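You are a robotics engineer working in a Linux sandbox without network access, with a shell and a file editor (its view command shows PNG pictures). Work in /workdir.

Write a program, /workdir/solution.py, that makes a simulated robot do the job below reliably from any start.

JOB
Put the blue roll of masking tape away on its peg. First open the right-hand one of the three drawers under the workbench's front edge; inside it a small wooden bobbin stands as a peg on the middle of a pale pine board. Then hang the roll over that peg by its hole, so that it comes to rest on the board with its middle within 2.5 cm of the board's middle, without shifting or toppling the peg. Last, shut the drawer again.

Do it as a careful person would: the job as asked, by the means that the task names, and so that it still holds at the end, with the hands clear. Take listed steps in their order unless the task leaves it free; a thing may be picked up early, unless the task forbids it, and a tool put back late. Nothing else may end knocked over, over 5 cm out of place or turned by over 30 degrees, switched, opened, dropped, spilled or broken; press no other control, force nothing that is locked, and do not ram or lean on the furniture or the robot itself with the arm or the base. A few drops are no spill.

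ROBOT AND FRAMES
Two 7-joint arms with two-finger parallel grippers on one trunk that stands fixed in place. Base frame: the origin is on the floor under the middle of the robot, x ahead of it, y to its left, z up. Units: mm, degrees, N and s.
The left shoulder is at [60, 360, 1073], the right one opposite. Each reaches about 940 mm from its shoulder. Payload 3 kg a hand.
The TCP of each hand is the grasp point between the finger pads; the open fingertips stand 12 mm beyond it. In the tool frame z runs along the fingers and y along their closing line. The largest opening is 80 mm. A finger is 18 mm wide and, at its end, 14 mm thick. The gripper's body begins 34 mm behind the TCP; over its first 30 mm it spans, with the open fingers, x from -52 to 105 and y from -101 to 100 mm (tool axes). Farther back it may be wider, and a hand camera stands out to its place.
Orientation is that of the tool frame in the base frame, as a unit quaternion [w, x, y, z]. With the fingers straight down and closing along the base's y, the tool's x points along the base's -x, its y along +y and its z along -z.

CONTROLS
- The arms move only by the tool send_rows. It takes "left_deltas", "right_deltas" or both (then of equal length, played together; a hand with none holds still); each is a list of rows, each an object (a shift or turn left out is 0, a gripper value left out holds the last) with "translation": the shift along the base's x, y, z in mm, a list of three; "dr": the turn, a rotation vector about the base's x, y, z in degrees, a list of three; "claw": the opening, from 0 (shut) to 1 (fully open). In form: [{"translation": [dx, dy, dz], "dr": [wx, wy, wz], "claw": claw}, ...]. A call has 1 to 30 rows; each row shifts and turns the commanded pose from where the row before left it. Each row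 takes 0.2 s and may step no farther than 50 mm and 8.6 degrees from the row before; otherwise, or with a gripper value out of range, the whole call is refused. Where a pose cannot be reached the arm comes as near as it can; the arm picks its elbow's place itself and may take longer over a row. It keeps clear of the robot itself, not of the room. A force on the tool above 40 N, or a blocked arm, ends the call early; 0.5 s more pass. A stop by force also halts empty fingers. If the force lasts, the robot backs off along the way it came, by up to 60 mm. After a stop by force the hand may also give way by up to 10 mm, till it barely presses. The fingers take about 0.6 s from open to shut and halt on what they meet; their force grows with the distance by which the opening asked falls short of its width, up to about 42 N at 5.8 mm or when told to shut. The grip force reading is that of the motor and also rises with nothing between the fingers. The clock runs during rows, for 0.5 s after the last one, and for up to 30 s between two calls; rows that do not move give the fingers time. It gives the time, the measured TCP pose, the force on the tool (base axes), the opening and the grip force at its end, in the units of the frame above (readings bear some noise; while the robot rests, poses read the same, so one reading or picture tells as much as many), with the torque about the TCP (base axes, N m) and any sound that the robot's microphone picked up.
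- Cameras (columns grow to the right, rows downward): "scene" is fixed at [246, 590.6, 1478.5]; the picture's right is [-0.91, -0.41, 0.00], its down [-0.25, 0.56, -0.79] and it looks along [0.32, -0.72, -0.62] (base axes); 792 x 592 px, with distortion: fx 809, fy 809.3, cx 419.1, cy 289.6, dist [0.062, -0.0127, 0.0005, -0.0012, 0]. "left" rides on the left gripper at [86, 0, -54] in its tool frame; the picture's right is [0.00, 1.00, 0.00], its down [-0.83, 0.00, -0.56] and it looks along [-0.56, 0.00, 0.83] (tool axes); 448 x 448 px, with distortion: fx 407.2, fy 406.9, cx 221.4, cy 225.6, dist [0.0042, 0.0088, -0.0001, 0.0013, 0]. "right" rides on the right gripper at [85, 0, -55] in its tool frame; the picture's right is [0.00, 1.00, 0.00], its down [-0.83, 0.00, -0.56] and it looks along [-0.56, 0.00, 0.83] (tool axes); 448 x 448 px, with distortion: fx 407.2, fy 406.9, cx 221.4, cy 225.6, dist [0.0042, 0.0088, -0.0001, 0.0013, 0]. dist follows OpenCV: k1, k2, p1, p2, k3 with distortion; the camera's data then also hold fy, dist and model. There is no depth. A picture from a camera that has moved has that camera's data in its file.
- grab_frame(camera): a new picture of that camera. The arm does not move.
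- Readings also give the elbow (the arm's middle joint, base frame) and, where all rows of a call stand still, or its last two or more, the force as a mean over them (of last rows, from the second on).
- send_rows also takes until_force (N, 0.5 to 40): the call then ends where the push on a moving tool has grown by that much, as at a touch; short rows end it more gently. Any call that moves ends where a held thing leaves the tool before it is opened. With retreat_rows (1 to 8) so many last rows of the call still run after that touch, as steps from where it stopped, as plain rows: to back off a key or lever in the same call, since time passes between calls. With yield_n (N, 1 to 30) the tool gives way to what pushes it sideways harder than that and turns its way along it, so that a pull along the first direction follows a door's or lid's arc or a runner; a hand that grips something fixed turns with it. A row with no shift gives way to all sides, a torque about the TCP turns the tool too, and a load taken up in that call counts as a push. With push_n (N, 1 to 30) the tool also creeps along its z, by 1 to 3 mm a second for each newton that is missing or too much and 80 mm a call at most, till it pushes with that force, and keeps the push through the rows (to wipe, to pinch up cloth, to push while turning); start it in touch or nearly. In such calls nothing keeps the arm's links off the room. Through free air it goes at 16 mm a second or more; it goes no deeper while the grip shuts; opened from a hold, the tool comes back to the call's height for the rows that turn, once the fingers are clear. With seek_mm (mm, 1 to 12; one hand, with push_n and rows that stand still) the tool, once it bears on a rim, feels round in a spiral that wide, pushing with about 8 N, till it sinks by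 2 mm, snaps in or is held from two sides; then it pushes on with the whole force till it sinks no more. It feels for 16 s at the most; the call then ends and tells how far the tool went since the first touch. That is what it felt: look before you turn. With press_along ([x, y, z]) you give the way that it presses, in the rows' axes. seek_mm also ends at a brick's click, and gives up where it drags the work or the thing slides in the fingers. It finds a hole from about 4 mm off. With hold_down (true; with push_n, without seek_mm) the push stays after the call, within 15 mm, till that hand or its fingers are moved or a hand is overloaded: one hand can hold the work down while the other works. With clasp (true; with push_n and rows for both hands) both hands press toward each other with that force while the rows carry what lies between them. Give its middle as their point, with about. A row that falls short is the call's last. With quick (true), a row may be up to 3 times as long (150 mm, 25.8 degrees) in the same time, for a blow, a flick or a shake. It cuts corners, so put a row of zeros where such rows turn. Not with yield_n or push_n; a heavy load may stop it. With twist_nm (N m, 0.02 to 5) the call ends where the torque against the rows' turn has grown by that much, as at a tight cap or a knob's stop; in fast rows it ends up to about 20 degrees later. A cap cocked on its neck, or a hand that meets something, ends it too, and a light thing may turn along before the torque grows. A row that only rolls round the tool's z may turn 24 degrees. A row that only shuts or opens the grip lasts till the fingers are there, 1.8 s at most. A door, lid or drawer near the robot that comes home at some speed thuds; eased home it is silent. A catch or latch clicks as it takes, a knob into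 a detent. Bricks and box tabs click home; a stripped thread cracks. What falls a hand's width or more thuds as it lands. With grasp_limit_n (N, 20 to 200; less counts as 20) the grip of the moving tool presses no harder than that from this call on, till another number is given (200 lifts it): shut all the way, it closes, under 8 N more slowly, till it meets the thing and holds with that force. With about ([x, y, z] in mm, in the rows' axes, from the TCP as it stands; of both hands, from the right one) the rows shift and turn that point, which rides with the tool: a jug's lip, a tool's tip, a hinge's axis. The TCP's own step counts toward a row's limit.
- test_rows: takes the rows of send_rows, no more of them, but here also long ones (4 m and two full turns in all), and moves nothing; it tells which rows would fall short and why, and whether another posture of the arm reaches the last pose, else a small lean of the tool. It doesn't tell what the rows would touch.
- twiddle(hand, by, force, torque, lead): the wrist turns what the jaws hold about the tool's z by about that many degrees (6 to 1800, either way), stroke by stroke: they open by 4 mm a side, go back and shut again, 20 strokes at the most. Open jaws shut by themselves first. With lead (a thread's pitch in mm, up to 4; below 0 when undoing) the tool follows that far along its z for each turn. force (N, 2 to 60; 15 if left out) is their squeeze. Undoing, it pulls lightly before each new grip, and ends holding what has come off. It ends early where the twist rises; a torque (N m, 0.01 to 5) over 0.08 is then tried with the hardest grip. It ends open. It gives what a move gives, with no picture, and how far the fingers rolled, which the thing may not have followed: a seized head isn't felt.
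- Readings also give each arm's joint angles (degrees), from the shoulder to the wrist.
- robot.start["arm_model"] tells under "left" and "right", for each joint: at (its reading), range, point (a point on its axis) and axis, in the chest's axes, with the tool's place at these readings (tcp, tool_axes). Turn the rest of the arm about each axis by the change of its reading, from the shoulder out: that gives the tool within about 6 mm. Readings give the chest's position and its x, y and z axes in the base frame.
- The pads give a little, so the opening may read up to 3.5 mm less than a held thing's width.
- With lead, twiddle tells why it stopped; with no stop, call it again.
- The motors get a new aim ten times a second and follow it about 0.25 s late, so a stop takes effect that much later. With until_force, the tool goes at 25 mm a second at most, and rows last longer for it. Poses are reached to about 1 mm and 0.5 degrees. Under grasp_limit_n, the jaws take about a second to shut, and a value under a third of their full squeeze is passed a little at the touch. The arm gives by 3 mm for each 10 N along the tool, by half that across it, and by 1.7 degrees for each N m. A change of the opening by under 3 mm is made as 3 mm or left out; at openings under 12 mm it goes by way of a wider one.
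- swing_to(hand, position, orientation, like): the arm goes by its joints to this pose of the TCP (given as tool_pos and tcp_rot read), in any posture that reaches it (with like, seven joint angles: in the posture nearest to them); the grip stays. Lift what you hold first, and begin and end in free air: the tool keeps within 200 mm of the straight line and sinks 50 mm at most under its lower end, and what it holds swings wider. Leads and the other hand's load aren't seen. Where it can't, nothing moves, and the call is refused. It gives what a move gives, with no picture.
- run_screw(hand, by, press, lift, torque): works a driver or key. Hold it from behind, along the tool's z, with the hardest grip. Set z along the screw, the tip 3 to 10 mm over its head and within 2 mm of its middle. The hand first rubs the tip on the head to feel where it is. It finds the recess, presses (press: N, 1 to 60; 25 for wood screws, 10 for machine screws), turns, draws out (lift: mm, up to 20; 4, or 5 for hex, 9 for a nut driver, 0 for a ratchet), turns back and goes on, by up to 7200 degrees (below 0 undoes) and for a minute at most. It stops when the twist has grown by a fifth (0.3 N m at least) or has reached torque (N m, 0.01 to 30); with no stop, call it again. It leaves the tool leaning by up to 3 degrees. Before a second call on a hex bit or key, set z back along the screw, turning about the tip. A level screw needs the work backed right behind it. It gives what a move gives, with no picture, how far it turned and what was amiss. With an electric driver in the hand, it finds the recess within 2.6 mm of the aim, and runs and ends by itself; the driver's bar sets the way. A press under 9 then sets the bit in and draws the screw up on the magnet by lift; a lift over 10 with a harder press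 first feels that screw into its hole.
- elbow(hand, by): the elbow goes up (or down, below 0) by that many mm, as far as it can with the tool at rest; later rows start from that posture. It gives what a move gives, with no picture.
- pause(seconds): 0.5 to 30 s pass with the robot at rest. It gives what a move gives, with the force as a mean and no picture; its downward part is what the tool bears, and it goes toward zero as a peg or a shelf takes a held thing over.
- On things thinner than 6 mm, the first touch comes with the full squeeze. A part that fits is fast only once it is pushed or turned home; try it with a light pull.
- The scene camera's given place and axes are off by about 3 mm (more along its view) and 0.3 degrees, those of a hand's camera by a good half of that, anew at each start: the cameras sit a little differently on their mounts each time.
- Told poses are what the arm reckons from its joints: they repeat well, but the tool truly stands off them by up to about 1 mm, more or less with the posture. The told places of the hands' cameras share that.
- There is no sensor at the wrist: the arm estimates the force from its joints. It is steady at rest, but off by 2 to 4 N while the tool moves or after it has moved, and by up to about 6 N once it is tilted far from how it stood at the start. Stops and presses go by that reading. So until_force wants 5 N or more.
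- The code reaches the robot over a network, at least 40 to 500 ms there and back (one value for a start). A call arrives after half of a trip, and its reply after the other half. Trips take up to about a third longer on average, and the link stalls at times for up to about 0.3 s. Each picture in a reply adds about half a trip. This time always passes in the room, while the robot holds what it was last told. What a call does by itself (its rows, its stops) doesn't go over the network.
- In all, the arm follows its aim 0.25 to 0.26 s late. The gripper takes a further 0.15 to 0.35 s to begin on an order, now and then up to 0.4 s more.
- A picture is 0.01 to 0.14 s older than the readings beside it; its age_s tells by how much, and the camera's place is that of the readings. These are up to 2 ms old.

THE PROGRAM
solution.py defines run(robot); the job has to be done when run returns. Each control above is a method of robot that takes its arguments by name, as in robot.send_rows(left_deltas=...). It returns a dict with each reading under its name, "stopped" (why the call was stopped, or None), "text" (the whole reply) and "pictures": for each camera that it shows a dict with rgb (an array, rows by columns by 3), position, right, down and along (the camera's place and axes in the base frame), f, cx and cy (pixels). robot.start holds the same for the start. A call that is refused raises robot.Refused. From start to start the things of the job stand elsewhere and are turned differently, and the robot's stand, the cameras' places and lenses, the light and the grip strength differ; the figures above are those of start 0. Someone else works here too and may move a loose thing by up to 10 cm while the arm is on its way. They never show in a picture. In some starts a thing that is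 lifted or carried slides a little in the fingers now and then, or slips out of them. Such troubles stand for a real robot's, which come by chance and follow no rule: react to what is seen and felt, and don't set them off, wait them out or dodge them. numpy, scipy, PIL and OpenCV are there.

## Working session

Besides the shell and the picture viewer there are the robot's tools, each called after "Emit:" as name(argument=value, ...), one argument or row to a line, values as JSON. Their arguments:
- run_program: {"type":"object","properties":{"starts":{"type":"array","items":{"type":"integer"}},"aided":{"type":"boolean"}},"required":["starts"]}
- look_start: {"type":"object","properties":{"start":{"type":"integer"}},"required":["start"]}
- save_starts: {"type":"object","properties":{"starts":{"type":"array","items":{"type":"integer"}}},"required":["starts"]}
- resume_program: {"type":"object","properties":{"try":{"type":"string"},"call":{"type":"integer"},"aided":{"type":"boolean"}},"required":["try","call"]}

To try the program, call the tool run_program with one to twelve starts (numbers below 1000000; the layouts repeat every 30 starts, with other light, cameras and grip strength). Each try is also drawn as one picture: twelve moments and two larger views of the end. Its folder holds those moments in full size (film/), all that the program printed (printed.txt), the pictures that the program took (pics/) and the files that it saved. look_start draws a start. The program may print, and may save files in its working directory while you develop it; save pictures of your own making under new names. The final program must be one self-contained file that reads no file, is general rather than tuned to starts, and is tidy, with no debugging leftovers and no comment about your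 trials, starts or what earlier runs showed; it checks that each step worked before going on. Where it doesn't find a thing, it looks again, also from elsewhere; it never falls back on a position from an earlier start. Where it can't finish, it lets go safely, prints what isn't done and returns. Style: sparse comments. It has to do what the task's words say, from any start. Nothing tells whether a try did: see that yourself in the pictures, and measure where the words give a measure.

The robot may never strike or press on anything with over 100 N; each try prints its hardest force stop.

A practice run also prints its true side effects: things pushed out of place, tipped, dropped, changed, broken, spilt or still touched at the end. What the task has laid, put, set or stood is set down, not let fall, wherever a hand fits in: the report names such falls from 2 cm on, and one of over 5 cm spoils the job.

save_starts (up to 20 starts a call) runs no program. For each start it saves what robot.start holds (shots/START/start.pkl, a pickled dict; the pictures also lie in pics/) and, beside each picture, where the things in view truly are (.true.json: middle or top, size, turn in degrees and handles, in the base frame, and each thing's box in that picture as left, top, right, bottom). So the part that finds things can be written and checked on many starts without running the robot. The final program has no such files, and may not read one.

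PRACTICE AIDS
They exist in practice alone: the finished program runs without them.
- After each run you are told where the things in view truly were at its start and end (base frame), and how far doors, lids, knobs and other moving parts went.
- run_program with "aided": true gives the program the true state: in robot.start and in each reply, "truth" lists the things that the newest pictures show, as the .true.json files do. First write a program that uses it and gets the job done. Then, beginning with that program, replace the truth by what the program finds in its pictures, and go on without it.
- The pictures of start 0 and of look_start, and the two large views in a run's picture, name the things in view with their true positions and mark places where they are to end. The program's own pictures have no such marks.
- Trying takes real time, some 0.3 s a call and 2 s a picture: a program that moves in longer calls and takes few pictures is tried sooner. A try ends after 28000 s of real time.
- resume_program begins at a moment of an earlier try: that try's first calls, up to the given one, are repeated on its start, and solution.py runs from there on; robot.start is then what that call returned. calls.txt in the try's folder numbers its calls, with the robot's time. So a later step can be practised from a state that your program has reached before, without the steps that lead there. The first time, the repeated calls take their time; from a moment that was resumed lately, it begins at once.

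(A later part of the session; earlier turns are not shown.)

```bash
cd /workdir && sed -n 340,810p solution.py
```

```text
    places = grid(range(140, 400, 3), range(-165, 166, 3))
    _, pose = scan([view], np.r_[BOARD, PEG[::3]], drawer @ Pose(Z * BOARD_Z), places, 2.5)
    pose, seen, matched = snap([view], BOARD, pose, (10, 10, 3, 5), (8, 4, 4))
    return pose if convincing(seen, matched, 50) else None


def find_peg(view, board):
    """The middle of the upright peg's foot."""
    _, pose = scan([view], PEG, board, grid(range(-30, 31), range(-30, 31)), 1.5)
    pose, seen, matched = snap([view], PEG, pose, (5, 5, 0.1, 0.1), (3, 3))
    return pose if convincing(seen, matched, 15) else None


def overlap(view, roll):
    """How well a roll at this pose accounts for the blue round it, from 0 to 1."""
    shape = np.zeros_like(view.free)
    view.paint(shape, roll(DRUM), 1)
    height = roll.local(view.eye.p)[2]
    if abs(height) > ROLL_H / 2:
        view.paint(shape, roll(CORE * np.sign(height)), 0)
    shape &= view.telling
    x, y, w, h = cv2.boundingRect(shape)
    near = np.s_[max(y - h // 2, 0):y + h + h // 2, max(x - w // 2, 0):x + w + w // 2]
    return np.count_nonzero(shape & view.blue) / (np.count_nonzero((shape | view.blue)[near]) + 60)


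def fit_roll(views, guess, loose):
    """The overlap and the roll's pose near guess; x, y, z and the two tilts may give by about loose."""
    spread = np.diag(loose)[np.nonzero(loose)]

    def posed(v):
        change = v @ spread
        return guess @ Pose(change[:3], turn(Y, change[4]) @ turn(X, change[3]))

    def match(v):
        return np.mean([overlap(view, posed(v)) for view in views])

    best = np.zeros(len(spread))
    for size in (1.0, -0.5, 0.3, -0.15):
        options = {"initial_simplex": np.r_[[best], best + size * np.eye(len(best))], "xatol": 0.01, "fatol": 2e-4}
        best = minimize(lambda v: 0.002 * v @ v - match(v), best, method="Nelder-Mead", options=options).x
    return match(best), posed(best)


def find_roll(views, bench, least=0.75):
    """The roll's middle, with z along its axis and out of the face that a hand can get at."""
    _, _, stats, middles = cv2.connectedComponentsWithStats(views[0].blue)
    areas = stats[1:, cv2.CC_STAT_AREA]
    blobs = middles[1:][np.argsort(-areas)[:min(3, np.count_nonzero(areas > 500))]]
    heights = bench.p[2] + ROLL_H / 2 + np.array([TOP_Z, BLOCKS_Z, BOARD_Z, FLOOR_Z])
    guesses = [(z, np.eye(3)) for z in heights]
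    guesses += [(heights[1], turn(axis, tilt)) for axis in (Y, X) for tilt in (30, -30, 90, -60, 60)]
    best, roll = least, None
    for (z, tilt), blob in product(guesses, blobs):
        _, rough = fit_roll(views, Pose(views[0].at_height(blob, z)[0], bench.R @ tilt), (30, 30, 0, 0, 0))
        match, fit = fit_roll(views, rough, (20, 20, 20, 15, 15))
        if match > best and any(gap_to_box(bench.local([fit.p]), 0, *room) < 0 for room in (OVER_TOP, OVER_FLOOR)):
            best, roll = match, fit
        if best > 0.95:
            break
    if not roll:
        return None
    z = heights[np.abs(heights - roll.p[2]).argmin()]
    if len(views) == 1 and roll.tilt < 5 and abs(z - roll.p[2]) < max(8, norm(roll.p - views[0].eye.p) / 22):
        return Pose(views[0].at_height(views[0].project(roll.p), z)[0], bench.R)
    axis = roll.R @ Z * np.sign(roll.R @ Z @ bench.R @ (2 * Z - X))
    return Pose(roll.p, Rotation.from_quat(np.r_[np.cross(Z, axis), 1 + axis[2]]).as_matrix() @ bench.R)


def find_held_roll(view, guess):
    fits = [(0.75, None)]
    for sunk, tilt in ((0, 0), (12, 0), (0, -30), (0, 30), (0, -60), (0, 60)):
        match, roll = fit_roll([view], guess @ Pose(-Z * sunk, turn(Y, tilt)), (5, 4, 6, 4, 10))
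        fits.append((match - norm(guess.way_to(roll)).sum() / 1000, roll))
        if fits[-1][0] > 0.95:
            break
    return max(fits, key=lambda fit: fit[0])[1]


# Arms

# The gripper's body, the box at its back, the camera and the wrist as spheres in the tool frame.
HAND_BALLS = np.array([[0, y, -55, 21] for y in (-83, -55, -28, 0, 28, 55, 83)]
                      + [[0, y, z, 29] for y in (-77, -38, 0, 38, 77) for z in (-72, -90)]
                      + [[-50, y, z, 3] for y in (-13, 13) for z in range(-48, -82, -4)]
                      + [[x, y, z, 3] for x, z in ((92, -52), (106, -69)) for y in (-12, 12)]
                      + [[90, 0, -72, 18], [0, -60, -120, 35], [0, 60, -120, 35]]
                      + [[0, 0, z, 48] for z in (-120, -150, -180, -210, -245)], float)


def hand_balls(*tools):
    return np.vstack([np.c_[tool(HAND_BALLS[:, :3]), HAND_BALLS[:, 3]] for tool in tools])


class Arm:
    def __init__(self, robot, name, readings):
        self.robot, self.name, self.readings = robot, name, readings
        self.side = 1 if name == "left" else -1
        model = robot.start["arm_model"][name]
        chest = np.array(robot.start["chest position"])
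        self.zero = np.array(model["at"])
        self.low, self.high = np.array(model["range"]).T
        self.points = np.array(model["point"]) + chest
        self.axes = np.array(model["axis"]) / norm(model["axis"])[:, None]
        self.tool = Pose(model["tcp"] + chest, rotmat(rotvec(np.array(model["tool_axes"]).T)))

    def reading(self, what):
        return np.array(self.readings[f"{self.name}_{what}"], float)

    @property
    def pose(self):
        return Pose(self.reading("tool_pos"), Rotation.from_quat(np.roll(self.reading("tcp_rot"), -1)).as_matrix())

    @property
    def joints(self):
        return self.reading("joint angles")

    @property
    def force(self):
        return self.reading("contact_force")

    @property
    def width(self):
        return float(self.reading("grip_width"))

    def forward(self, q):
        R, t = np.eye(3), np.zeros(3)
        points, axes = [], []
        for point, axis, angle in zip(self.points, self.axes, q - self.zero):
            points.append(R @ point + t)
            axes.append(R @ axis)
            R = R @ turn(axis, angle)
            t = points[-1] - R @ point
        return Pose(t, R) @ self.tool, np.array(points), np.array(axes)

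    def solve(self, goal, q, rounds=40):
        """The joint angles near q that put the tool at goal, or None."""
        for _ in range(rounds):
            tool, points, axes = self.forward(q)
            shift, spin = tool.way_to(goal)
            miss = np.r_[shift / 300, np.radians(spin)]
            if np.abs(miss).max() < 2e-3:
                return q
            J = np.r_[np.cross(axes, tool.p - points).T / 300, axes.T]
            step = np.degrees(J.T @ np.linalg.solve(J @ J.T + 1e-3 * np.eye(6), miss))
            q = np.clip(q + step * min(1, 25 / np.abs(step).max()), self.low, self.high)
        return None

    def postures(self, goal):
        """Some elbow-up postures that reach goal."""
        wrist = goal([0, 0, -207]) - self.points[0]
        if norm(wrist) > 806:
            return []
        bearing = -self.side * np.degrees(np.arctan2(wrist[1], wrist[0]))
        found = []
        for swivel in (0, -25, 25):
            q = np.array([bearing - swivel, 20, swivel, 110, 0, 50, 0])
            for joint in (4, 5, 4, 5, 6):
                tool, _, axes = self.forward(q)
                column = 0 if joint == 6 else 2
                have, want = np.cross(axes[joint], [tool.R[:, column], goal.R[:, column]])
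                q[joint] += np.degrees(np.arctan2(np.cross(have, want) @ axes[joint], have @ want))
            middle = (self.low + self.high) / 2
            q = self.solve(goal, np.clip((q - middle + 180) % 360 - 180 + middle, self.low, self.high))
            if q is not None:
                found.append(q)
        return found

    def follow(self, q, poses):
        """The postures passed on straight moves from q through poses, or None."""
        passed = [q]
        for goal in poses:
            start = self.forward(q)[0]
            shift, spin = start.way_to(goal)
            n = int(max(norm(shift) / 50, norm(spin) / 12)) + 1
            for part in np.arange(1, n + 1) / n:
                q = self.solve(start.toward(goal, part), q, 12)
                if q is None or np.abs(q - passed[-1]).max() > 40:
                    return None
                passed.append(q)
        return passed[1:]

    def balls(self, q):
        tool, points, axes = self.forward(q)
        elbow, wrist = points[3], points[5]
        links = [elbow, wrist, wrist - 75 * self.side * axes[5], (elbow + 2 * wrist) / 3, (2 * elbow + wrist) / 3]
        return np.r_[hand_balls(tool), np.c_[links, [95, 58, 56, 65, 75]]]

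    def slack(self, postures):
        """Degrees left to the nearest joint limit, the stretched elbow or the straight wrist."""
        q = np.array(postures)
        return min((q - self.low).min(), (self.high - q).min(), q[:, 3].min() - 28, np.abs(q[:, 5]).min() + 8)

    def call(self, control, **arguments):
        try:
            reply = getattr(self.robot, control)(**arguments)
        except self.robot.Refused as refusal:
            raise Trouble(f"the {self.name} arm refused a move ({refusal})") from refusal
        self.readings.update(reply)
        return reply["stopped"] and reply["stopped"].split(";")[0]

    def play(self, rows, **options):
        for i in range(0, len(rows), 30):
            stopped = self.call("send_rows", **{f"{self.name}_deltas": rows[i:i + 30]}, **options)
            if stopped:
                return stopped
        return None

    def try_move(self, *poses, step=35.0, **options):
        """Goes straight through poses; returns why it was stopped, if it was."""
        rows, start = [], self.pose
        for goal in poses:
            shift, spin = start.way_to(goal)
            n = int(max(norm(shift) / step, norm(spin) / 7)) + 1
            rows += [{"translation": (shift / n).tolist(), "dr": (spin / n).tolist()}] * n
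            start = goal
        return self.play(rows, **options)

    def move(self, *poses, **options):
        stopped = self.try_move(*poses, **options)
        if not stopped and norm(self.pose.p - poses[-1].p) > 15:
            stopped = "fell short"
        if stopped:
            raise Trouble(f"the {self.name} arm did not get through ({stopped})")

    def swing(self, q):
        goal = self.forward(q)[0]
        quaternion = np.roll(Rotation.from_matrix(goal.R).as_quat(), 1)
        stopped = self.call("swing_to", hand=self.name, position=goal.p.tolist(),
                            orientation=quaternion.tolist(), like=q.tolist())
        if stopped:
            raise Trouble(f"the {self.name} arm did not get through ({stopped})")

    def jaws(self, *widths):
        self.play([{"claw": float(np.clip(w / 80, 0, 1))} for w in widths])

    def ease(self):
        """Gives way to the force on the tool."""
        if norm(self.force) > 7:
            self.try_move(self.pose @ Pose(self.force @ self.pose.R * [0.15, 0.15, 0.3]))

    def close(self, *widths):
        """Shuts the jaws by stages, giving way to what they meet."""
        for width in widths:
            self.ease()
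            self.jaws(width)

    def look(self):
        return View(self.robot.grab_frame(camera=self.name)["pictures"][self.name], self.pose, self.width)


# The job

def comfort(slack, gap):
    return min(slack, 25) + 15 * np.log(np.clip(gap, 1, 20))


def half_height(roll):
    return ROLL_R * np.sin(np.radians(roll.tilt)) + ROLL_H / 2 * abs(roll.R[2, 2])


class Job:
    def __init__(self, robot):
        self.robot = robot
        readings = dict(robot.start)
        self.arms = [Arm(robot, name, readings) for name in ("left", "right")]
        self.bench = self.board = self.peg = self.stray = None
        self.opening = self.friction = 0.0
        self.no_room, self.side_views = [], []

    def drawer(self, opening=None):
        return self.bench @ Pose(-X * (self.opening if opening is None else opening))

    def high(self, pose):
        return pose.at_height(self.bench.p[2] + HIGH_Z)

    # Planning and getting about

    def clearance(self, balls, opening=None):
        points, radii = balls[:, :3], balls[:, 3]
        on_bench, in_drawer = self.bench.local(points), self.drawer(opening).local(points)
        boxes = [(points, *STAND),
                 (np.abs(points), [0, 280, 0], [140, 440, 1150]),
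                 (on_bench, *TOP),
                 (on_bench, [300, END_Y, TOP_Z], [900, 1400, TOP_Z + 42]),
                 (in_drawer, [FACE_X, -FACE_Y, FACE_LOW_Z], [INNER_X, FACE_Y, FACE_TOP_Z]),
                 (in_drawer, [FACE_X, INNER_Y, FACE_LOW_Z], [BACK_X, FACE_Y, WALL_Z]),
                 (in_drawer, [FACE_X, -FACE_Y, FACE_LOW_Z], [BACK_X, -INNER_Y, WALL_Z]),
                 (in_drawer, [FACE_X, -INNER_Y, FACE_LOW_Z], [BACK_X, INNER_Y, BOARD_Z]),
                 (in_drawer, [FACE_X, -18, FACE_LOW_Z], [BACK_X, INNER_Y, BLOCKS_Z])]
        if self.peg:
            boxes.append((self.peg.local(points), [-PEG_R, -PEG_R, 0], [PEG_R, PEG_R, PEG_H]))
        return min(gap_to_box(local, radii, low, high) for local, low, high in boxes)

    def raised(self, tool, by):
        """The tool lifted, and drawn back only as far as the top's edge demands."""
        poses = [tool.shifted(by * Z - abs(by) * slope * self.bench.R @ X) for slope in (0, 0.25, 0.5)]
        return max(poses, key=lambda pose: min(self.clearance(hand_balls(pose)), 8))

    def choose(self, ways, arms=None, opening=None, from_here=False, least_gap=7):
        """Of ways given as (cost, key, tool poses), the one an arm follows best: arm, first posture, key."""
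        least_slack = 1 if from_here else 4
        ranked = []
        for cost, key, poses in ways:
            gap = self.clearance(hand_balls(*poses), opening)
            if gap > least_gap:
                ranked.append((comfort(np.inf, gap) - cost, cost, key, poses))
        best, good_enough = None, 0.0
        for (hope, cost, key, poses), arm in product(sorted(ranked, key=lambda way: -way[0]), arms or self.arms):
            good_enough += 0.25 if best else 0
            if best and best[0] + good_enough > hope + 0.5:
                break
            for q in [arm.joints] if from_here else arm.postures(poses[0]):
                passed = arm.follow(q, poses)
                if passed is None:
                    continue
                balls = np.vstack([arm.balls(posture) for posture in passed])
                to_other = gap_to_box(balls[:, :3] * [1, -arm.side, 1], balls[:, 3], *PARKED_HAND)
                slack, gap = arm.slack(passed), min(self.clearance(balls, opening), to_other)
                score = comfort(slack, gap) - cost - (abs(q[2]) + np.abs(q - arm.joints).max()) / 60
                if slack > least_slack and gap > least_gap and (not best or score > best[0]):
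                    best = score, arm, q, key
        if not best:
            raise Trouble("no arm reaches there")
        return best[1:]

    def park(self, arm):
        goal = fingers_down(400, arm.side * 500, 1130)
        if not arm.pose.near(goal, 20, 10):
            arm.swing(arm.postures(goal)[0])

    def begin(self, arm, q):
        self.park(self.arms[arm is self.arms[0]])
        if np.abs(q - arm.joints).max() > 2:
            try:
                arm.swing(q)
            except Trouble:
                self.park(arm)
                arm.swing(q)

    def withdraw(self, arm, lift=0.0):
        """Comes out from under the top and goes up."""
        z = self.bench.local(arm.pose.p)[2]
        if z < HIGH_Z - 10:
            up = self.raised(arm.pose, lift)
            out = up.shifted(-self.bench.R @ X * (max(0, self.bench.local(up.p)[0] + 75) if z < TOP_Z else 0))
            if lift:
                arm.move(up, step=8)
            arm.move(out, self.high(out), step=30)

    def look_from(self, poses, arms=None):
        arm, q, pose = self.choose([(i, pose, [self.high(pose), pose]) for i, pose in enumerate(poses)], arms)
        self.begin(arm, q)
        arm.move(pose)
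        view = arm.look()
        self.withdraw(arm)
        return view

    def look_around(self, places):
        for poses in places:
            try:
                yield self.look_from(poses)
            except Trouble:
                continue

    # Finding things

    def locate_bench(self):
        views = []
        for x, y, inward in ((400, 210, 15), (350, 280, -20), (350, 230, 45), (520, 330, 0)):
            for arm in self.arms:
                arm.try_move(arm.pose.at_height(1180), fingers_down(x, arm.side * y, 1180, -arm.side * inward))
            views = views[-2:] + [arm.look() for arm in self.arms]
            self.bench = find_bench(views)
            if self.bench:
                front = self.look_from([self.bench @ level(0, 0, 0, yaw) @ fingers_down(-160, 0, 190, lean=lean)
                                        for lean in (26, 14) for yaw in (0, -25, 25)])
                self.bench = fit_bench(views + [front], self.bench)[1]
                if self.bench:
                    return
        raise Trouble("the right-hand drawer was not found")

    def check_opening(self):
        """Looks down on the drawer's front; where it is not as reckoned, a second look has to agree."""
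        def over_front():
            for x, y in ((35, 150), (20, 100), (45, 200), (0, 150)):
                x = min(x - self.opening, -120)
                yield [self.bench @ fingers_down(x, -side * y, HIGH_Z, 90 * side) for side in (1, -1)]

        reckoned, last = self.opening, np.inf
        for view in self.look_around(over_front()):
            seen = find_opening(view, self.bench)
            if seen is not None:
                self.opening = reckoned if abs(seen - reckoned) < 14 else max(seen, 0.0)
                if self.opening == reckoned or abs(seen - last) < 8:
                    return
                last = seen
        raise Trouble("the drawer's front was not seen")

    def over(self, thing, yaws=(0, -15, 15)):
        x, y, _ = self.bench.local(thing.p)
        return [self.bench @ level(min(x, -20), y, 0, yaw) @ fingers_down(-75 - 3 * lean, 0, 190, lean=lean)
                for lean in (0, 12, -12) for yaw in yaws]

    def see_peg(self, view):
        board = find_board(view, self.drawer())
        peg = board and find_peg(view, board)
        if peg:
            self.board, self.peg = board, peg
        return bool(peg)

    def over_drawer(self):
        for x, y, z in ((155, 0, HIGH_Z), (190, -90, 240), (190, 90, 240), (90, 0, HIGH_Z)):
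            yield [self.drawer() @ fingers_down(x, y, z, yaw) for yaw in (0, -15, 15)]

    def locate_peg(self):
        if not any(map(self.see_peg, self.look_around(self.over_drawer()))):
            raise Trouble("no upright peg was found in the drawer")

    def survey(self, roll):
        """Makes sure of a roll that does not lie flat on the top by looking at it from two sides."""
        self.side_views = []
        if self.bench.local(roll.p)[2] > TOP_UNDER_Z:
            return Pose(roll.p, self.bench.R).at_height(self.bench.p[2] + TOP_Z + ROLL_H / 2)
        places = (self.over(roll, side * np.array([25, 12, 0])) for side in (-1, 1))
        self.side_views = list(self.look_around(places))
        return find_roll(self.side_views, self.bench, 0.6) if self.side_views else None

    def locate_roll(self, glimpsed):
        over_top = ([self.bench @ fingers_down(-80, y, HIGH_Z + 60, yaw, 10) for yaw in (0, -20, 20)]
                    for y in (0, -220, 220, 440))
        places = (poses for pair in zip(over_top, self.over_drawer()) for poses in pair)
        sightings = (find_roll([view], self.bench, 0.65) for view in self.look_around(places))
        for roll in map(self.survey, filter(None, chain([glimpsed], sightings))):
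            if roll:
                return roll
        raise Trouble("the roll was not found")

    # The drawer: by its handle while that is far enough from the robot, else by its front wall

    def at_handle(self, opening, place, skew, flip, pitch):
        """The tool with its fingertips against the bar (place -1), its pads on it (0) or behind it (1)."""
        along = turn(Z, skew) @ X
        reach = place * (BAR_R + PAD_HALF * np.abs(along).sum()) - PAD_Z * along[0]
        bar = self.bench @ Pose(-X * opening, turn(Y, np.clip(pitch + 0.4 * opening, pitch, 34)))
        return bar @ Pose(reach * X, np.c_[np.cross(flip * Z, along), flip * Z, along])

    def off_handle(self, at, opening):
        clear = at(max(opening, 60), -2)
        return [at(opening, -2), clear, self.high(clear)]

    def on_wall(self, opening, y, yaw):
        return self.drawer(opening) @ fingers_down((FACE_X + INNER_X) / 2, y, FACE_TOP_Z - 17, yaw)

    def track(self, arm, grip, opening, **options):
        stopped = arm.try_move(grip(opening), **options)
        self.opening = opening + (grip(opening).p - arm.pose.p) @ self.bench.R @ X
        return stopped

    def drag(self, arm, grip, goal):
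        for opening in np.linspace(self.opening, goal, int(abs(goal - self.opening) / 65) + 2)[1:]:
            if self.track(arm, grip, opening, step=10):
                raise Trouble("the drawer did not slide freely")
            self.friction = max(self.friction, abs(arm.force @ self.bench.R @ X))

    def creep(self, arm, grip, goal, extra=8.0):
        """Slides the drawer slowly toward goal, until that takes extra newtons more than the runners do."""
        applied = np.sign(goal - self.opening) * arm.force @ self.bench.R @ X
        step = max(0.8, abs(goal - self.opening) / 28)
        self.track(arm, grip, goal, step=step, until_force=float(np.clip(self.friction + extra - applied, 5, 40)))
```

```bash
cd /workdir && grep -n -B6 -A6 "passed its limit" runs/020_start171/moves.txt | cut -c1-220; echo; grep -n -i -B8 -A8 "fell short" runs/020_start144/moves.txt | cut -c1-220
```

```text
134-201.1 right slide_by_handle<slide_to [403.2   9.4 775.4] F [ 0.4 -0.1  1.7] w 0.0 q [  60.   30.   -1.  134. -104.   50.   71.] 
135-203.8 right slide_by_handle<slide_to [403.7   9.3 730.9] F [-1.6  0.7  3. ] w 0.0 q [  60.   37.   -1.  130. -107.   51.   76.] 
136-204.8 right push_handle<slide_by_handle [408.4   9.  724.9] F [-1.8  0.8  1.6] w 0.0 q [  60.   38.   -1.  129. -107.   51.   76.] 
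137-206.9 right track<drag [461.8   3.9 725.2] F [-17.   -1.8   5.8] w 0.0 q [  55.   40.   -4.  125. -112.   46.   74.] 
138-209.0 right track<drag [522.6  -1.8 724.9] F [-16.9   0.7   4.1] w 0.0 q [  53.   44.   -7.  118. -114.   44.   73.] 
139-210.9 right track<drag [575.7  -7.3 719. ] F [-16.5   1.5  10.1] w 0.0 q [  58.   55.  -11.  110. -119.   64.   82.] 
140:214.6 right track<creep [587.8  -8.9 717.7] F [-0.3  1.1 -0.1] w 3.2 q [  58.   57.  -11.  109. -120.   66.   82.] stopped in row 16 (right hand): the force on the tool passed its limit at 40 N (the readings are from
141-218.3 right track<creep [587.7  -9.  716.1] F [-4.   0.6  0.4] w 0.0 q [  58.   58.  -12.  108. -120.   68.   82.] stopped in row 15 (right hand): the force on the tool changed by as much as was asked stops so far: 1
142-220.6 right slide_by_handle<slide_to [518.1  -2.6 730.8] F [-0.5  0.7  0. ] w 0.0 q [  54.   43.   -6.  119. -114.   48.   73.]  stops so far: 1, the hardest at 40 N
143-223.2 right slide_by_handle<slide_to [ 516.8   -2.7 1042.9] F [-2.2  0.7 -0.9] w 0.0 q [ 51.   0.  -6. 133. -90.  42.  33.]  stops so far: 1, the hardest at 40 N
144-226.5 right begin<check_opening [ 468.7 -148.1 1041.5] F [ 1.1 -0.3  1.1] w 0.0 q [ 27. -13.   0. 138.   0.  55. -57.]  stops so far: 1, the hardest at 40 N
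145-227.3 right check_opening<slide_to [ 469.3 -149.  1042.6] F [ 0.6 -0.1  0.2] w 0.0 q [ 27. -13.   0. 138.   0.  55. -57.]  stops so far: 1, the hardest at 40 N
146-   picture 16 check_opening right tape None None drawer None peg None
```

```bash
cd /workdir && grep -n "" runs/020_start144/moves.txt | sed -n 55,125p | cut -c1-200
```

```text
55:92.9 left park<begin [ 399.2  500.6 1129.8] F [ 0.8 -0.4  1.2] w 20.1 q [-23. -34.   0. 143.   0.  72. -23.] 
56:95.5 right begin<locate_peg [ 449.4  -11.5 1040.6] F [-1.5  0.5  0.9] w 60.1 q [ 38.  -2.   4. 126.  -0.  56.  46.] 
57:96.2 right locate_peg<hang_roll [ 450.2  -13.1 1041.2] F [-1.7  0.3  0.8] w 60.1 q [ 38.  -3.   4. 126.   0.  56.  46.] 
58:   picture 4 locate_peg right tape None None drawer None peg None
59:   find_board [ 581.7 -133.5  691.8] yaw -4.3 tilt 0.0 (0.5 s)
60:   find_peg [ 582.  -133.9  691.8] yaw -4.3 tilt 0.0 (0.1 s)
61:   picture 5 hang_roll scene tape None None drawer None peg None
62:   find_roll [817.1  93.6 862.9] yaw -4.6 tilt 0.0 (0.1 s)
63:   plan_pick left [  0.4  38.7  23.7  72.9 -20.   60.2  21.7] 0 [  1.5 -47.    6.8] yaw -0.0 tilt 168.0 (0.5 s)
64:100.3 right park<begin [ 400.  -500.4 1129.9] F [-0.3 -0.5  1. ] w 60.1 q [-23. -34.   0. 143.   0.  71. -22.] 
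65:103.1 left begin<plan_move [ 506.7 -128.3 1040.3] F [0.9 1.3 0.1] w 20.1 q [47. 21.  1. 94. -0. 64. 43.] 
66:104.6 left plan_move<hang_roll [ 507.6 -126.9  903. ] F [ 1.6 -0.7 -3.3] w 20.1 q [ 46.  30.   1. 101.  -1.  48.  43.] 
67:   picture 6 plan_move left tape None None drawer None peg None
68:106.5 left withdraw<plan_move [ 507.3 -127.3 1041.6] F [-0.8  1.  -0.9] w 20.1 q [46. 21.  2. 94. -0. 65. 44.] 
69:   find_board [ 579.5 -129.3  695.7] yaw -4.4 tilt 0.0 (0.6 s)
70:   find_peg [ 580.1 -129.3  695.7] yaw -4.4 tilt 0.0 (0.1 s)
71:110.0 left begin<move_roll [ 800.3  141.1 1040.8] F [ 1.5 -2.3 -0.3] w 20.1 q [  1.  39.  23.  72. -20.  60.  22.] 
72:111.9 left jaws<pick [ 800.5  142.  1040.5] F [ 1.5 -2.  -0.7] w 41.9 q [  1.  39.  23.  72. -20.  60.  22.] 
73:113.1 left pick<move_roll [799.3 142.1 967.7] F [-0.7  0.6  1. ] w 41.9 q [  1.  42.  22.  78. -21.  52.  23.] 
74:   picture 7 pick left tape None None drawer None peg None
75:   find_roll [818.   88.9 862.9] yaw -4.6 tilt 0.0 (0.1 s)
76:114.1 left pick<move_roll [801.5 137.6 967.7] F [-1.   0.3  0.6] w 41.9 q [  2.  43.  21.  77. -21.  53.  23.] 
77:   picture 8 pick left tape None None drawer None peg None
78:   find_roll [818.1  89.1 862.9] yaw -4.6 tilt 0.0 (0.1 s)
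79:115.5 left pick<move_roll [813.8 136.5 908.8] F [ 0.  -0.5 -0.5] w 41.9 q [  3.  49.  19.  74. -23.  48.  24.] 
80:   picture 9 pick left tape None None drawer None peg None
81:   find_roll [855.8  43.5 862.9] yaw -4.6 tilt 0.0 (0.1 s)
82:116.4 left withdraw<move_roll [813.6 136.6 914. ] F [ 0.4 -1.2 -0.4] w 41.9 q [  3.  49.  19.  74. -23.  48.  24.] 
83:118.2 left withdraw<move_roll [ 813.2  136.7 1040. ] F [0.4 0.6 0.8] w 41.9 q [  3.  42.  21.  68. -19.  62.  20.] 
84:120.4 left begin<hang_roll [ 504.9 -123.  1040.1] F [ 0.2  0.4 -0.8] w 41.9 q [47. 20.  1. 96. -0. 64. 43.] 
85:121.8 left hang_roll [ 505.6 -123.4  903.2] F [-0.4 -0.9  0. ] w 41.9 q [ 46.  30.   1. 102.  -1.  48.  43.] 
86:   picture 10 hang_roll left tape None None drawer None peg None
87:123.6 left withdraw<hang_roll [ 505.8 -123.6 1040. ] F [ 1.1 -0.6 -0.5] w 41.9 q [46. 21.  2. 95. -1. 64. 43.] 
88:   find_roll None (0.0 s)
89:   find_board [ 579.2 -129.6  695.9] yaw -4.5 tilt 0.0 (0.5 s)
90:   find_peg [ 580.  -129.6  695.9] yaw -4.5 tilt 0.0 (0.1 s)
91:   plan_pick left [20.8 51.4  0.3 47.5 -6.9 70.9 33.1] 15 [  1.5 -47.    6.8] yaw -0.0 tilt 168.0 (0.7 s)
92:126.4 left plan_move<hang_roll [ 505.6 -123.6  904. ] F [ 0.5  1.5 -2.5] w 41.9 q [ 46.  30.   2. 102.  -1.  48.  44.] 
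93:   picture 11 plan_move left tape None None drawer None peg None
94:128.2 left withdraw<plan_move [ 505.2 -123.1 1039.6] F [-0.7 -1.5  0.4] w 41.9 q [45. 20.  3. 96. -1. 64. 43.] 
95:   find_board [ 579.5 -129.9  696.2] yaw -4.4 tilt 0.0 (0.4 s)
96:   find_peg [ 580.3 -129.9  696.2] yaw -4.4 tilt 0.0 (0.1 s)
97:130.8 left begin<move_roll [ 826.7   87.2 1039.7] F [ 0.6 -1.3 -0.2] w 41.9 q [22. 51. -1. 48. -5. 71. 33.] 
98:131.6 left jaws<pick [ 826.4   85.6 1040.5] F [ 0.1 -0.5 -0.5] w 41.9 q [22. 51. -1. 48. -6. 71. 33.] 
99:132.7 left pick<move_roll [827.9  86.4 967.5] F [-0.4  0.4 -1.9] w 41.9 q [22. 53. -1. 56. -6. 61. 33.] 
100:   picture 12 pick left tape None None drawer None peg None
101:   find_roll [865.5  31.2 862.9] yaw -4.6 tilt 0.0 (0.1 s)
102:133.8 left pick<move_roll [836.1  73.9 967.5] F [ 1.1 -0.2 -0.4] w 41.9 q [22. 58. -2. 46. -6. 66. 34.] 
103:   picture 13 pick left tape None None drawer None peg None
104:   find_roll [865.8  31.3 862.9] yaw -4.6 tilt 0.0 (0.1 s)
105:135.4 left pick<move_roll [848.6  75.6 909.1] F [-0.3 -0.7 -0.3] w 41.9 q [22. 66. -1. 40. -5. 64. 33.] 
106:   picture 14 pick left tape None None drawer None peg None
107:   find_roll [869.1  30.6 862.9] yaw -4.6 tilt 0.0 (0.1 s)
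108:136.4 left pick<move_roll [852.   74.9 909.4] F [0.  0.1 1.6] w 41.9 q [22. 70. -1. 34. -5. 66. 34.] 
109:   picture 15 pick left tape None None drawer None peg None
110:   find_roll [866.5  31.5 862.9] yaw -4.6 tilt 0.0 (0.1 s)
111:138.6 left pick<move_roll [854.7  77.3 882.7] F [1.  0.2 0.1] w 41.9 q [21. 76. -2. 26. -4. 68. 32.] 
112:139.3 left withdraw<move_roll [854.5  77.7 886.7] F [ 0.9  0.6 -1.6] w 41.9 q [21. 77. -2. 23. -4. 69. 32.] 
113:140.7 left withdraw<move_roll [852.1  78.2 948. ] F [0.4 1.9 0.3] w 41.9 q [22. 71. -3. 25. -3. 73. 32.] 
114:144.8 left park<begin [ 399.5  500.3 1130. ] F [-0.7  0.2  0.9] w 41.9 q [-22. -34.  -0. 143.   0.  72. -22.] 
115:147.1 right begin<hang_roll [ 505.6 -123.9 1040.7] F [-0.6 -0.3 -0.2] w 60.1 q [ 25.  -5.   3. 130.   0.  56.  32.] 
116:148.5 right hang_roll [ 505.1 -123.8  903.6] F [-1.3  0.2  1.8] w 60.1 q [ 24.   8.   4. 136.  -1.  36.  33.] 
117:   picture 16 hang_roll right tape None None drawer None peg None
118:150.4 right withdraw<hang_roll [ 505.4 -123.9 1039.9] F [-2.   0.3 -0.3] w 60.1 q [ 24.  -5.   4. 130.   1.  56.  32.] 
119:   find_roll None (0.0 s)
120:   find_board [ 581.6 -133.2  691.2] yaw -4.4 tilt 0.0 (0.5 s)
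121:   find_peg [ 582.2 -133.3  691.2] yaw -4.4 tilt 0.0 (0.1 s)
122:152.2 right begin<locate_roll [ 574.1  -21.6 1040. ] F [-1.8 -0.3  0.8] w 60.1 q [ 34.  10.   0. 113.  -9.  50.  44.] 
123:153.2 right locate_roll<hang_roll [ 574.5  -22.3 1101.5] F [ 0.5 -0.8 -1.5] w 60.1 q [ 34.   6.   1. 108.  -8.  58.  43.] 
124:   picture 17 locate_roll right tape None None drawer None peg None
125:   find_roll [864.5  28.8 862.9] yaw -4.6 tilt 0.0 (0.1 s)
```

```bash
cd /workdir && grep -n "" runs/020_start156/moves.txt | sed -n 55,150p | cut -c1-180
```

```text
55:94.5 left locate_peg<hang_roll [ 359.2   66.6 1048.7] F [-1.1  1.   0.4] w 79.9 q [ 42. -21.   2. 144.   1.  56.  49.] 
56:   picture 4 locate_peg left tape None None drawer None peg None
57:   find_board [541.9 -23.3 701.8] yaw 5.4 tilt 0.0 (0.5 s)
58:   find_peg [542.6 -23.6 701.8] yaw 5.4 tilt 0.0 (0.1 s)
59:   picture 5 hang_roll scene tape None None drawer None peg None
60:   find_roll [689.9 335.4 871.1] yaw 5.4 tilt 0.0 (0.2 s)
61:   plan_pick left [ 33.9  -1.6 -30.9 129.  -24.   37.2  55.6] 30 [  3.1 -47.    7.6] yaw -0.0 tilt 158.0 (1.5 s)
62:98.7 left begin<plan_move [ 468.3  -30.  1048.9] F [-0.5  1.  -0.3] w 79.9 q [ 41.   4.   3. 117.  -0.  59.  50.] 
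63:100.1 left plan_move<hang_roll [467.8 -30.8 911.1] F [-1.3  1.2 -0.5] w 79.9 q [ 41.  16.   3. 124.  -1.  41.  50.] 
64:   picture 6 plan_move left tape None None drawer None peg None
65:102.1 left withdraw<plan_move [ 467.1  -31.2 1048.6] F [ 0.  -0.7 -0.3] w 79.9 q [ 40.   4.   4. 117.  -0.  59.  49.] 
66:   find_board [542.2 -22.6 701.5] yaw 5.3 tilt 0.0 (0.5 s)
67:   find_peg [543.  -22.5 701.5] yaw 5.3 tilt 0.0 (0.1 s)
68:105.2 left begin<move_roll [ 632.   351.7 1048.6] F [-1.2  0.4  0.5] w 79.9 q [ 18.  -1. -15. 129. -23.  37.  55.] 
69:107.3 left jaws<pick [ 631.8  351.9 1048.7] F [-1.2  0.2  0.7] w 42.1 q [ 18.  -1. -15. 129. -23.  37.  55.] 
70:108.7 left pick<move_roll [632.6 352.  972.2] F [-0.3  0.6  0.7] w 42.1 q [ 17.   6. -16. 132. -27.  26.  60.] 
71:   picture 7 pick left tape None None drawer None peg None
72:   find_roll [685.3 343.1 871.1] yaw 5.4 tilt 0.0 (0.1 s)
73:109.8 left pick<move_roll [627.1 359.3 971.4] F [-0.2 -0.2  0.4] w 42.1 q [ 17.   5. -16. 133. -27.  26.  59.] 
74:   picture 8 pick left tape None None drawer None peg None
75:   find_roll [686.2 342.6 871.1] yaw 5.4 tilt 0.0 (0.1 s)
76:111.3 left pick<move_roll [647.3 372.  917.5] F [-0.8  1.4  0.7] w 42.1 q [ 15.  15. -16. 130. -26.  19.  59.] 
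77:   picture 9 pick left tape None None drawer None peg None
78:   find_roll [711.8 286.5 871.1] yaw 5.4 tilt 0.0 (0.1 s)
79:112.4 left withdraw<move_roll [646.9 372.2 921.8] F [-1.1  0.5  0.2] w 42.1 q [ 15.  14. -16. 130. -26.  20.  59.] 
80:114.2 left withdraw<move_roll [ 647.2  372.  1048.6] F [0.  0.  0.3] w 42.1 q [ 15.   1. -14. 126. -22.  37.  52.] 
81:115.8 left begin<hang_roll [ 466.4  -31.1 1048. ] F [-0.1  0.   0. ] w 42.1 q [ 35.   4.   9. 117.  -1.  59.  50.] 
82:117.2 left hang_roll [469.6 -27.9 912.7] F [-0.9 -0.1 -0.1] w 42.1 q [ 34.  15.   9. 124.  -4.  41.  51.] 
83:   picture 10 hang_roll left tape None None drawer None peg None
84:119.2 left withdraw<hang_roll [ 469.9  -27.3 1048.6] F [-1.1  1.1 -1. ] w 42.1 q [ 34.   4.  10. 117.  -1.  59.  49.] 
85:   find_roll None (0.0 s)
86:   find_board [542.5 -22.8 701.6] yaw 5.3 tilt 0.0 (0.5 s)
87:   find_peg [543.1 -22.7 701.6] yaw 5.3 tilt 0.0 (0.1 s)
88:   plan_pick left [ 37.3   3.3 -29.6 123.4 -21.3  39.3  58.3] 30 [  3.1 -47.    7.6] yaw -0.0 tilt 158.0 (1.7 s)
89:122.5 left begin<plan_move [ 468.1  -29.  1048.2] F [0.1 0.2 0. ] w 42.1 q [ 34.   4.  10. 117.  -1.  59.  49.] 
90:123.9 left plan_move<hang_roll [468.4 -31.  911.5] F [-0.3  0.4  0.2] w 42.1 q [ 34.  16.  10. 124.  -4.  41.  53.] 
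91:   picture 11 plan_move left tape None None drawer None peg None
92:125.9 left withdraw<plan_move [ 468.3  -30.6 1048.5] F [-0.3  0.1 -1.1] w 42.1 q [ 33.   4.  11. 117.  -1.  59.  50.] 
93:   find_board [542.4 -22.7 701.8] yaw 5.3 tilt 0.0 (0.6 s)
94:   find_peg [543.1 -22.6 701.8] yaw 5.3 tilt 0.0 (0.1 s)
95:128.4 left begin<move_roll [ 653.8  304.8 1048.7] F [-0.5 -0.1  0. ] w 42.1 q [ 28.   3. -20. 123. -22.  40.  59.] 
96:129.2 left jaws<pick [ 653.7  303.9 1048.6] F [-0.8  0.3  0.2] w 42.1 q [ 28.   3. -20. 123. -22.  40.  59.] 
97:130.6 left pick<move_roll [654.2 302.6 971.9] F [-0.6  0.3  0.2] w 42.1 q [ 27.  10. -20. 127. -24.  29.  62.] 
98:   picture 12 pick left tape None None drawer None peg None
99:   find_roll [720.8 261.3 871.1] yaw 5.4 tilt 0.0 (0.1 s)
100:131.9 left pick<move_roll [662.8 277.7 971.8] F [-1.4 -0.1 -0.1] w 42.1 q [ 28.  12. -19. 124. -23.  31.  63.] 
101:   picture 13 pick left tape None None drawer None peg None
102:   find_roll [720.7 261.5 871.1] yaw 5.4 tilt 0.0 (0.1 s)
103:133.4 left pick<move_roll [680.9 291.5 917.3] F [-1.8  0.5 -1.2] w 42.1 q [ 26.  20. -19. 122. -21.  24.  63.] 
104:   picture 14 pick left tape None None drawer None peg None
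105:   find_roll [722.7 262.1 871.1] yaw 5.4 tilt 0.0 (0.1 s)
106:136.2 left pick<move_roll [695.5 300.3 878.9] F [-0.5 -0.7  0.6] w 42.1 q [ 24.  27. -18. 119. -20.  21.  62.] 
107:137.9 left jaws<pick [695.6 300.5 879.3] F [-0.2  0.5  0.8] w 18.9 q [ 24.  27. -19. 119. -20.  21.  62.] 
108:   picture 15 check_hold left tape None None drawer None peg None
109:   find_held_roll [721.6 266.  873.5] yaw 35.6 tilt 1.2 (0.1 s)
110:   check_hold [  1.  -43.2   5.5] yaw 0.2 tilt 158.2 (0.1 s)
111:   plan_carry FAILED (0.1 s)
112:   picture 16 check_hold left tape None None drawer None peg None
113:   find_held_roll [722.4 265.7 873.2] yaw 35.6 tilt 0.7 (0.1 s)
114:   check_hold [  0.7 -44.    5.9] yaw 0.1 tilt 158.3 (0.1 s)
115:   plan_carry [649.   17.9 876.7] yaw 5.4 tilt 158.3 (0.0 s)
116:139.4 left carry<put_back [695.2 300.2 898.5] F [-1.3  0.1 -1.4] w 18.9 q [ 24.  25. -18. 119. -20.  23.  62.] 
117:   picture 17 check_hold left tape None None drawer None peg None
118:   find_held_roll [720.8 264.7 893.9] yaw 35.5 tilt 1.0 (0.1 s)
119:   check_hold [  1.4 -43.8   4. ] yaw -0.2 tilt 159.0 (0.1 s)
120:143.5 left carry<put_back [649.1  18.5 896.2] F [-0.7  1.  -0.4] w 18.9 q [ 37.  30.  -7. 110. -23.  24.  57.] 
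121:   picture 18 check_hold left tape None None drawer None peg None
122:   find_held_roll [655.3 -25.  891.1] yaw 5.4 tilt 1.4 (0.1 s)
123:   check_hold [  0.  -43.8   5.7] yaw -0.1 tilt 159.4 (0.1 s)
124:144.9 left touch_down<carry [649.1  18.2 885.5] F [-0.5  0.   0.3] w 18.9 q [ 37.  31.  -7. 110. -23.  24.  57.] 
125:147.8 left touch_down<carry [649.3  17.7 879.1] F [0.1 0.4 0.7] w 18.9 q [ 38.  31.  -7. 110. -24.  23.  58.] stopped in row 11 (left hand): the force on the tool changed by as
126:149.0 left jaws<move_roll [649.3  17.8 879.1] F [0.3 0.2 0.9] w 27.8 q [ 38.  31.  -7. 110. -24.  23.  58.] 
127:149.8 left withdraw<move_roll [649.2  17.8 884. ] F [-0.3  0.6 -0.6] w 27.8 q [ 37.  31.  -7. 110. -23.  23.  58.] 
128:151.8 left withdraw<move_roll [ 649.    18.3 1048.5] F [ 0.3  0.6 -0.9] w 27.8 q [ 36.  16.  -4. 106. -18.  42.  50.] 
129:153.1 left begin<hang_roll [ 467.7  -29.5 1048.7] F [ 0.1 -0.2 -0.1] w 27.8 q [ 39.   4.   5. 117.  -0.  59.  49.] 
130:154.5 left hang_roll [469.2 -29.2 911.1] F [-1.1 -0.5  0. ] w 27.8 q [ 43.  16.   1. 124.  -0.  41.  49.] 
131:   picture 19 hang_roll left tape None None drawer None peg None
132:156.4 left withdraw<hang_roll [ 468.8  -29.9 1049. ] F [ 0.1  0.4 -0.4] w 27.8 q [ 42.   4.   2. 117.  -0.  59.  49.] 
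133:   find_roll None (0.0 s)
134:   find_board [542.3 -22.7 701.9] yaw 5.4 tilt 0.0 (0.5 s)
135:   find_peg [542.9 -22.7 701.9] yaw 5.4 tilt 0.0 (0.1 s)
136:158.3 left begin<locate_roll [ 484.1   78.4 1048.2] F [-0.3 -1.   0.3] w 27.8 q [ 37.  -9.  -2. 134.  -9.  47.  46.] 
137:159.4 left locate_roll<hang_roll [ 484.2   78.8 1108.6] F [-0.2 -0.3 -1. ] w 27.8 q [ 37. -12.  -1. 129.  -8.  56.  45.] 
138:   picture 20 locate_roll left tape None None drawer None peg None
139:   find_roll [656.7 -27.7 871.1] yaw 5.4 tilt 0.0 (0.1 s)
140:   plan_pick right [ 16.4  25.   25.7  93.2 -36.   58.8  81.3] -30 [  3.1 -47.    7.6] yaw -0.0 tilt 158.0 (2.2 s)
141:164.3 left park<begin [ 400.   499.9 1129.9] F [ 0.2 -0.1 -0.2] w 27.8 q [-22. -34.   0. 143.  -0.  71. -22.] 
142:167.1 right begin<plan_move [ 468.3  -29.9 1048.4] F [ 0.4 -0.4  0.1] w 59.9 q [ 33.  -2.   6. 125.   0.  58.  33.] 
143:168.5 right plan_move<hang_roll [468.1 -30.6 911.4] F [-1.   1.6  0.7] w 59.9 q [ 38.  10.   1. 132.   0.  38.  33.] 
144:   picture 21 plan_move right tape None None drawer None peg None
145:170.5 right withdraw<plan_move [ 468.3  -30.3 1048.9] F [ 0.3  0.6 -0.8] w 59.9 q [ 38.  -2.   1. 125.   0.  58.  33.] 
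146:   find_board [541.3 -26.8 702.8] yaw 5.6 tilt 0.0 (0.5 s)
147:   find_peg [541.9 -26.5 702.8] yaw 5.6 tilt 0.0 (0.1 s)
148:173.0 right begin<move_roll [ 642.4   30.1 1047.9] F [ 0.1  1.  -1.2] w 59.9 q [ 18.  25.  24.  93. -35.  59.  81.] 
149:174.2 right jaws<pick [ 641.3   30.8 1048.4] F [ 0.6  0.4 -1.2] w 42.1 q [ 18.  25.  24.  93. -35.  59.  81.] 
150:175.6 right pick<move_roll [642.8  30.5 972. ] F [ 0.1 -0.1  1.1] w 42.1 q [ 19.  30.  22.  97. -40.  51.  86.] 
```

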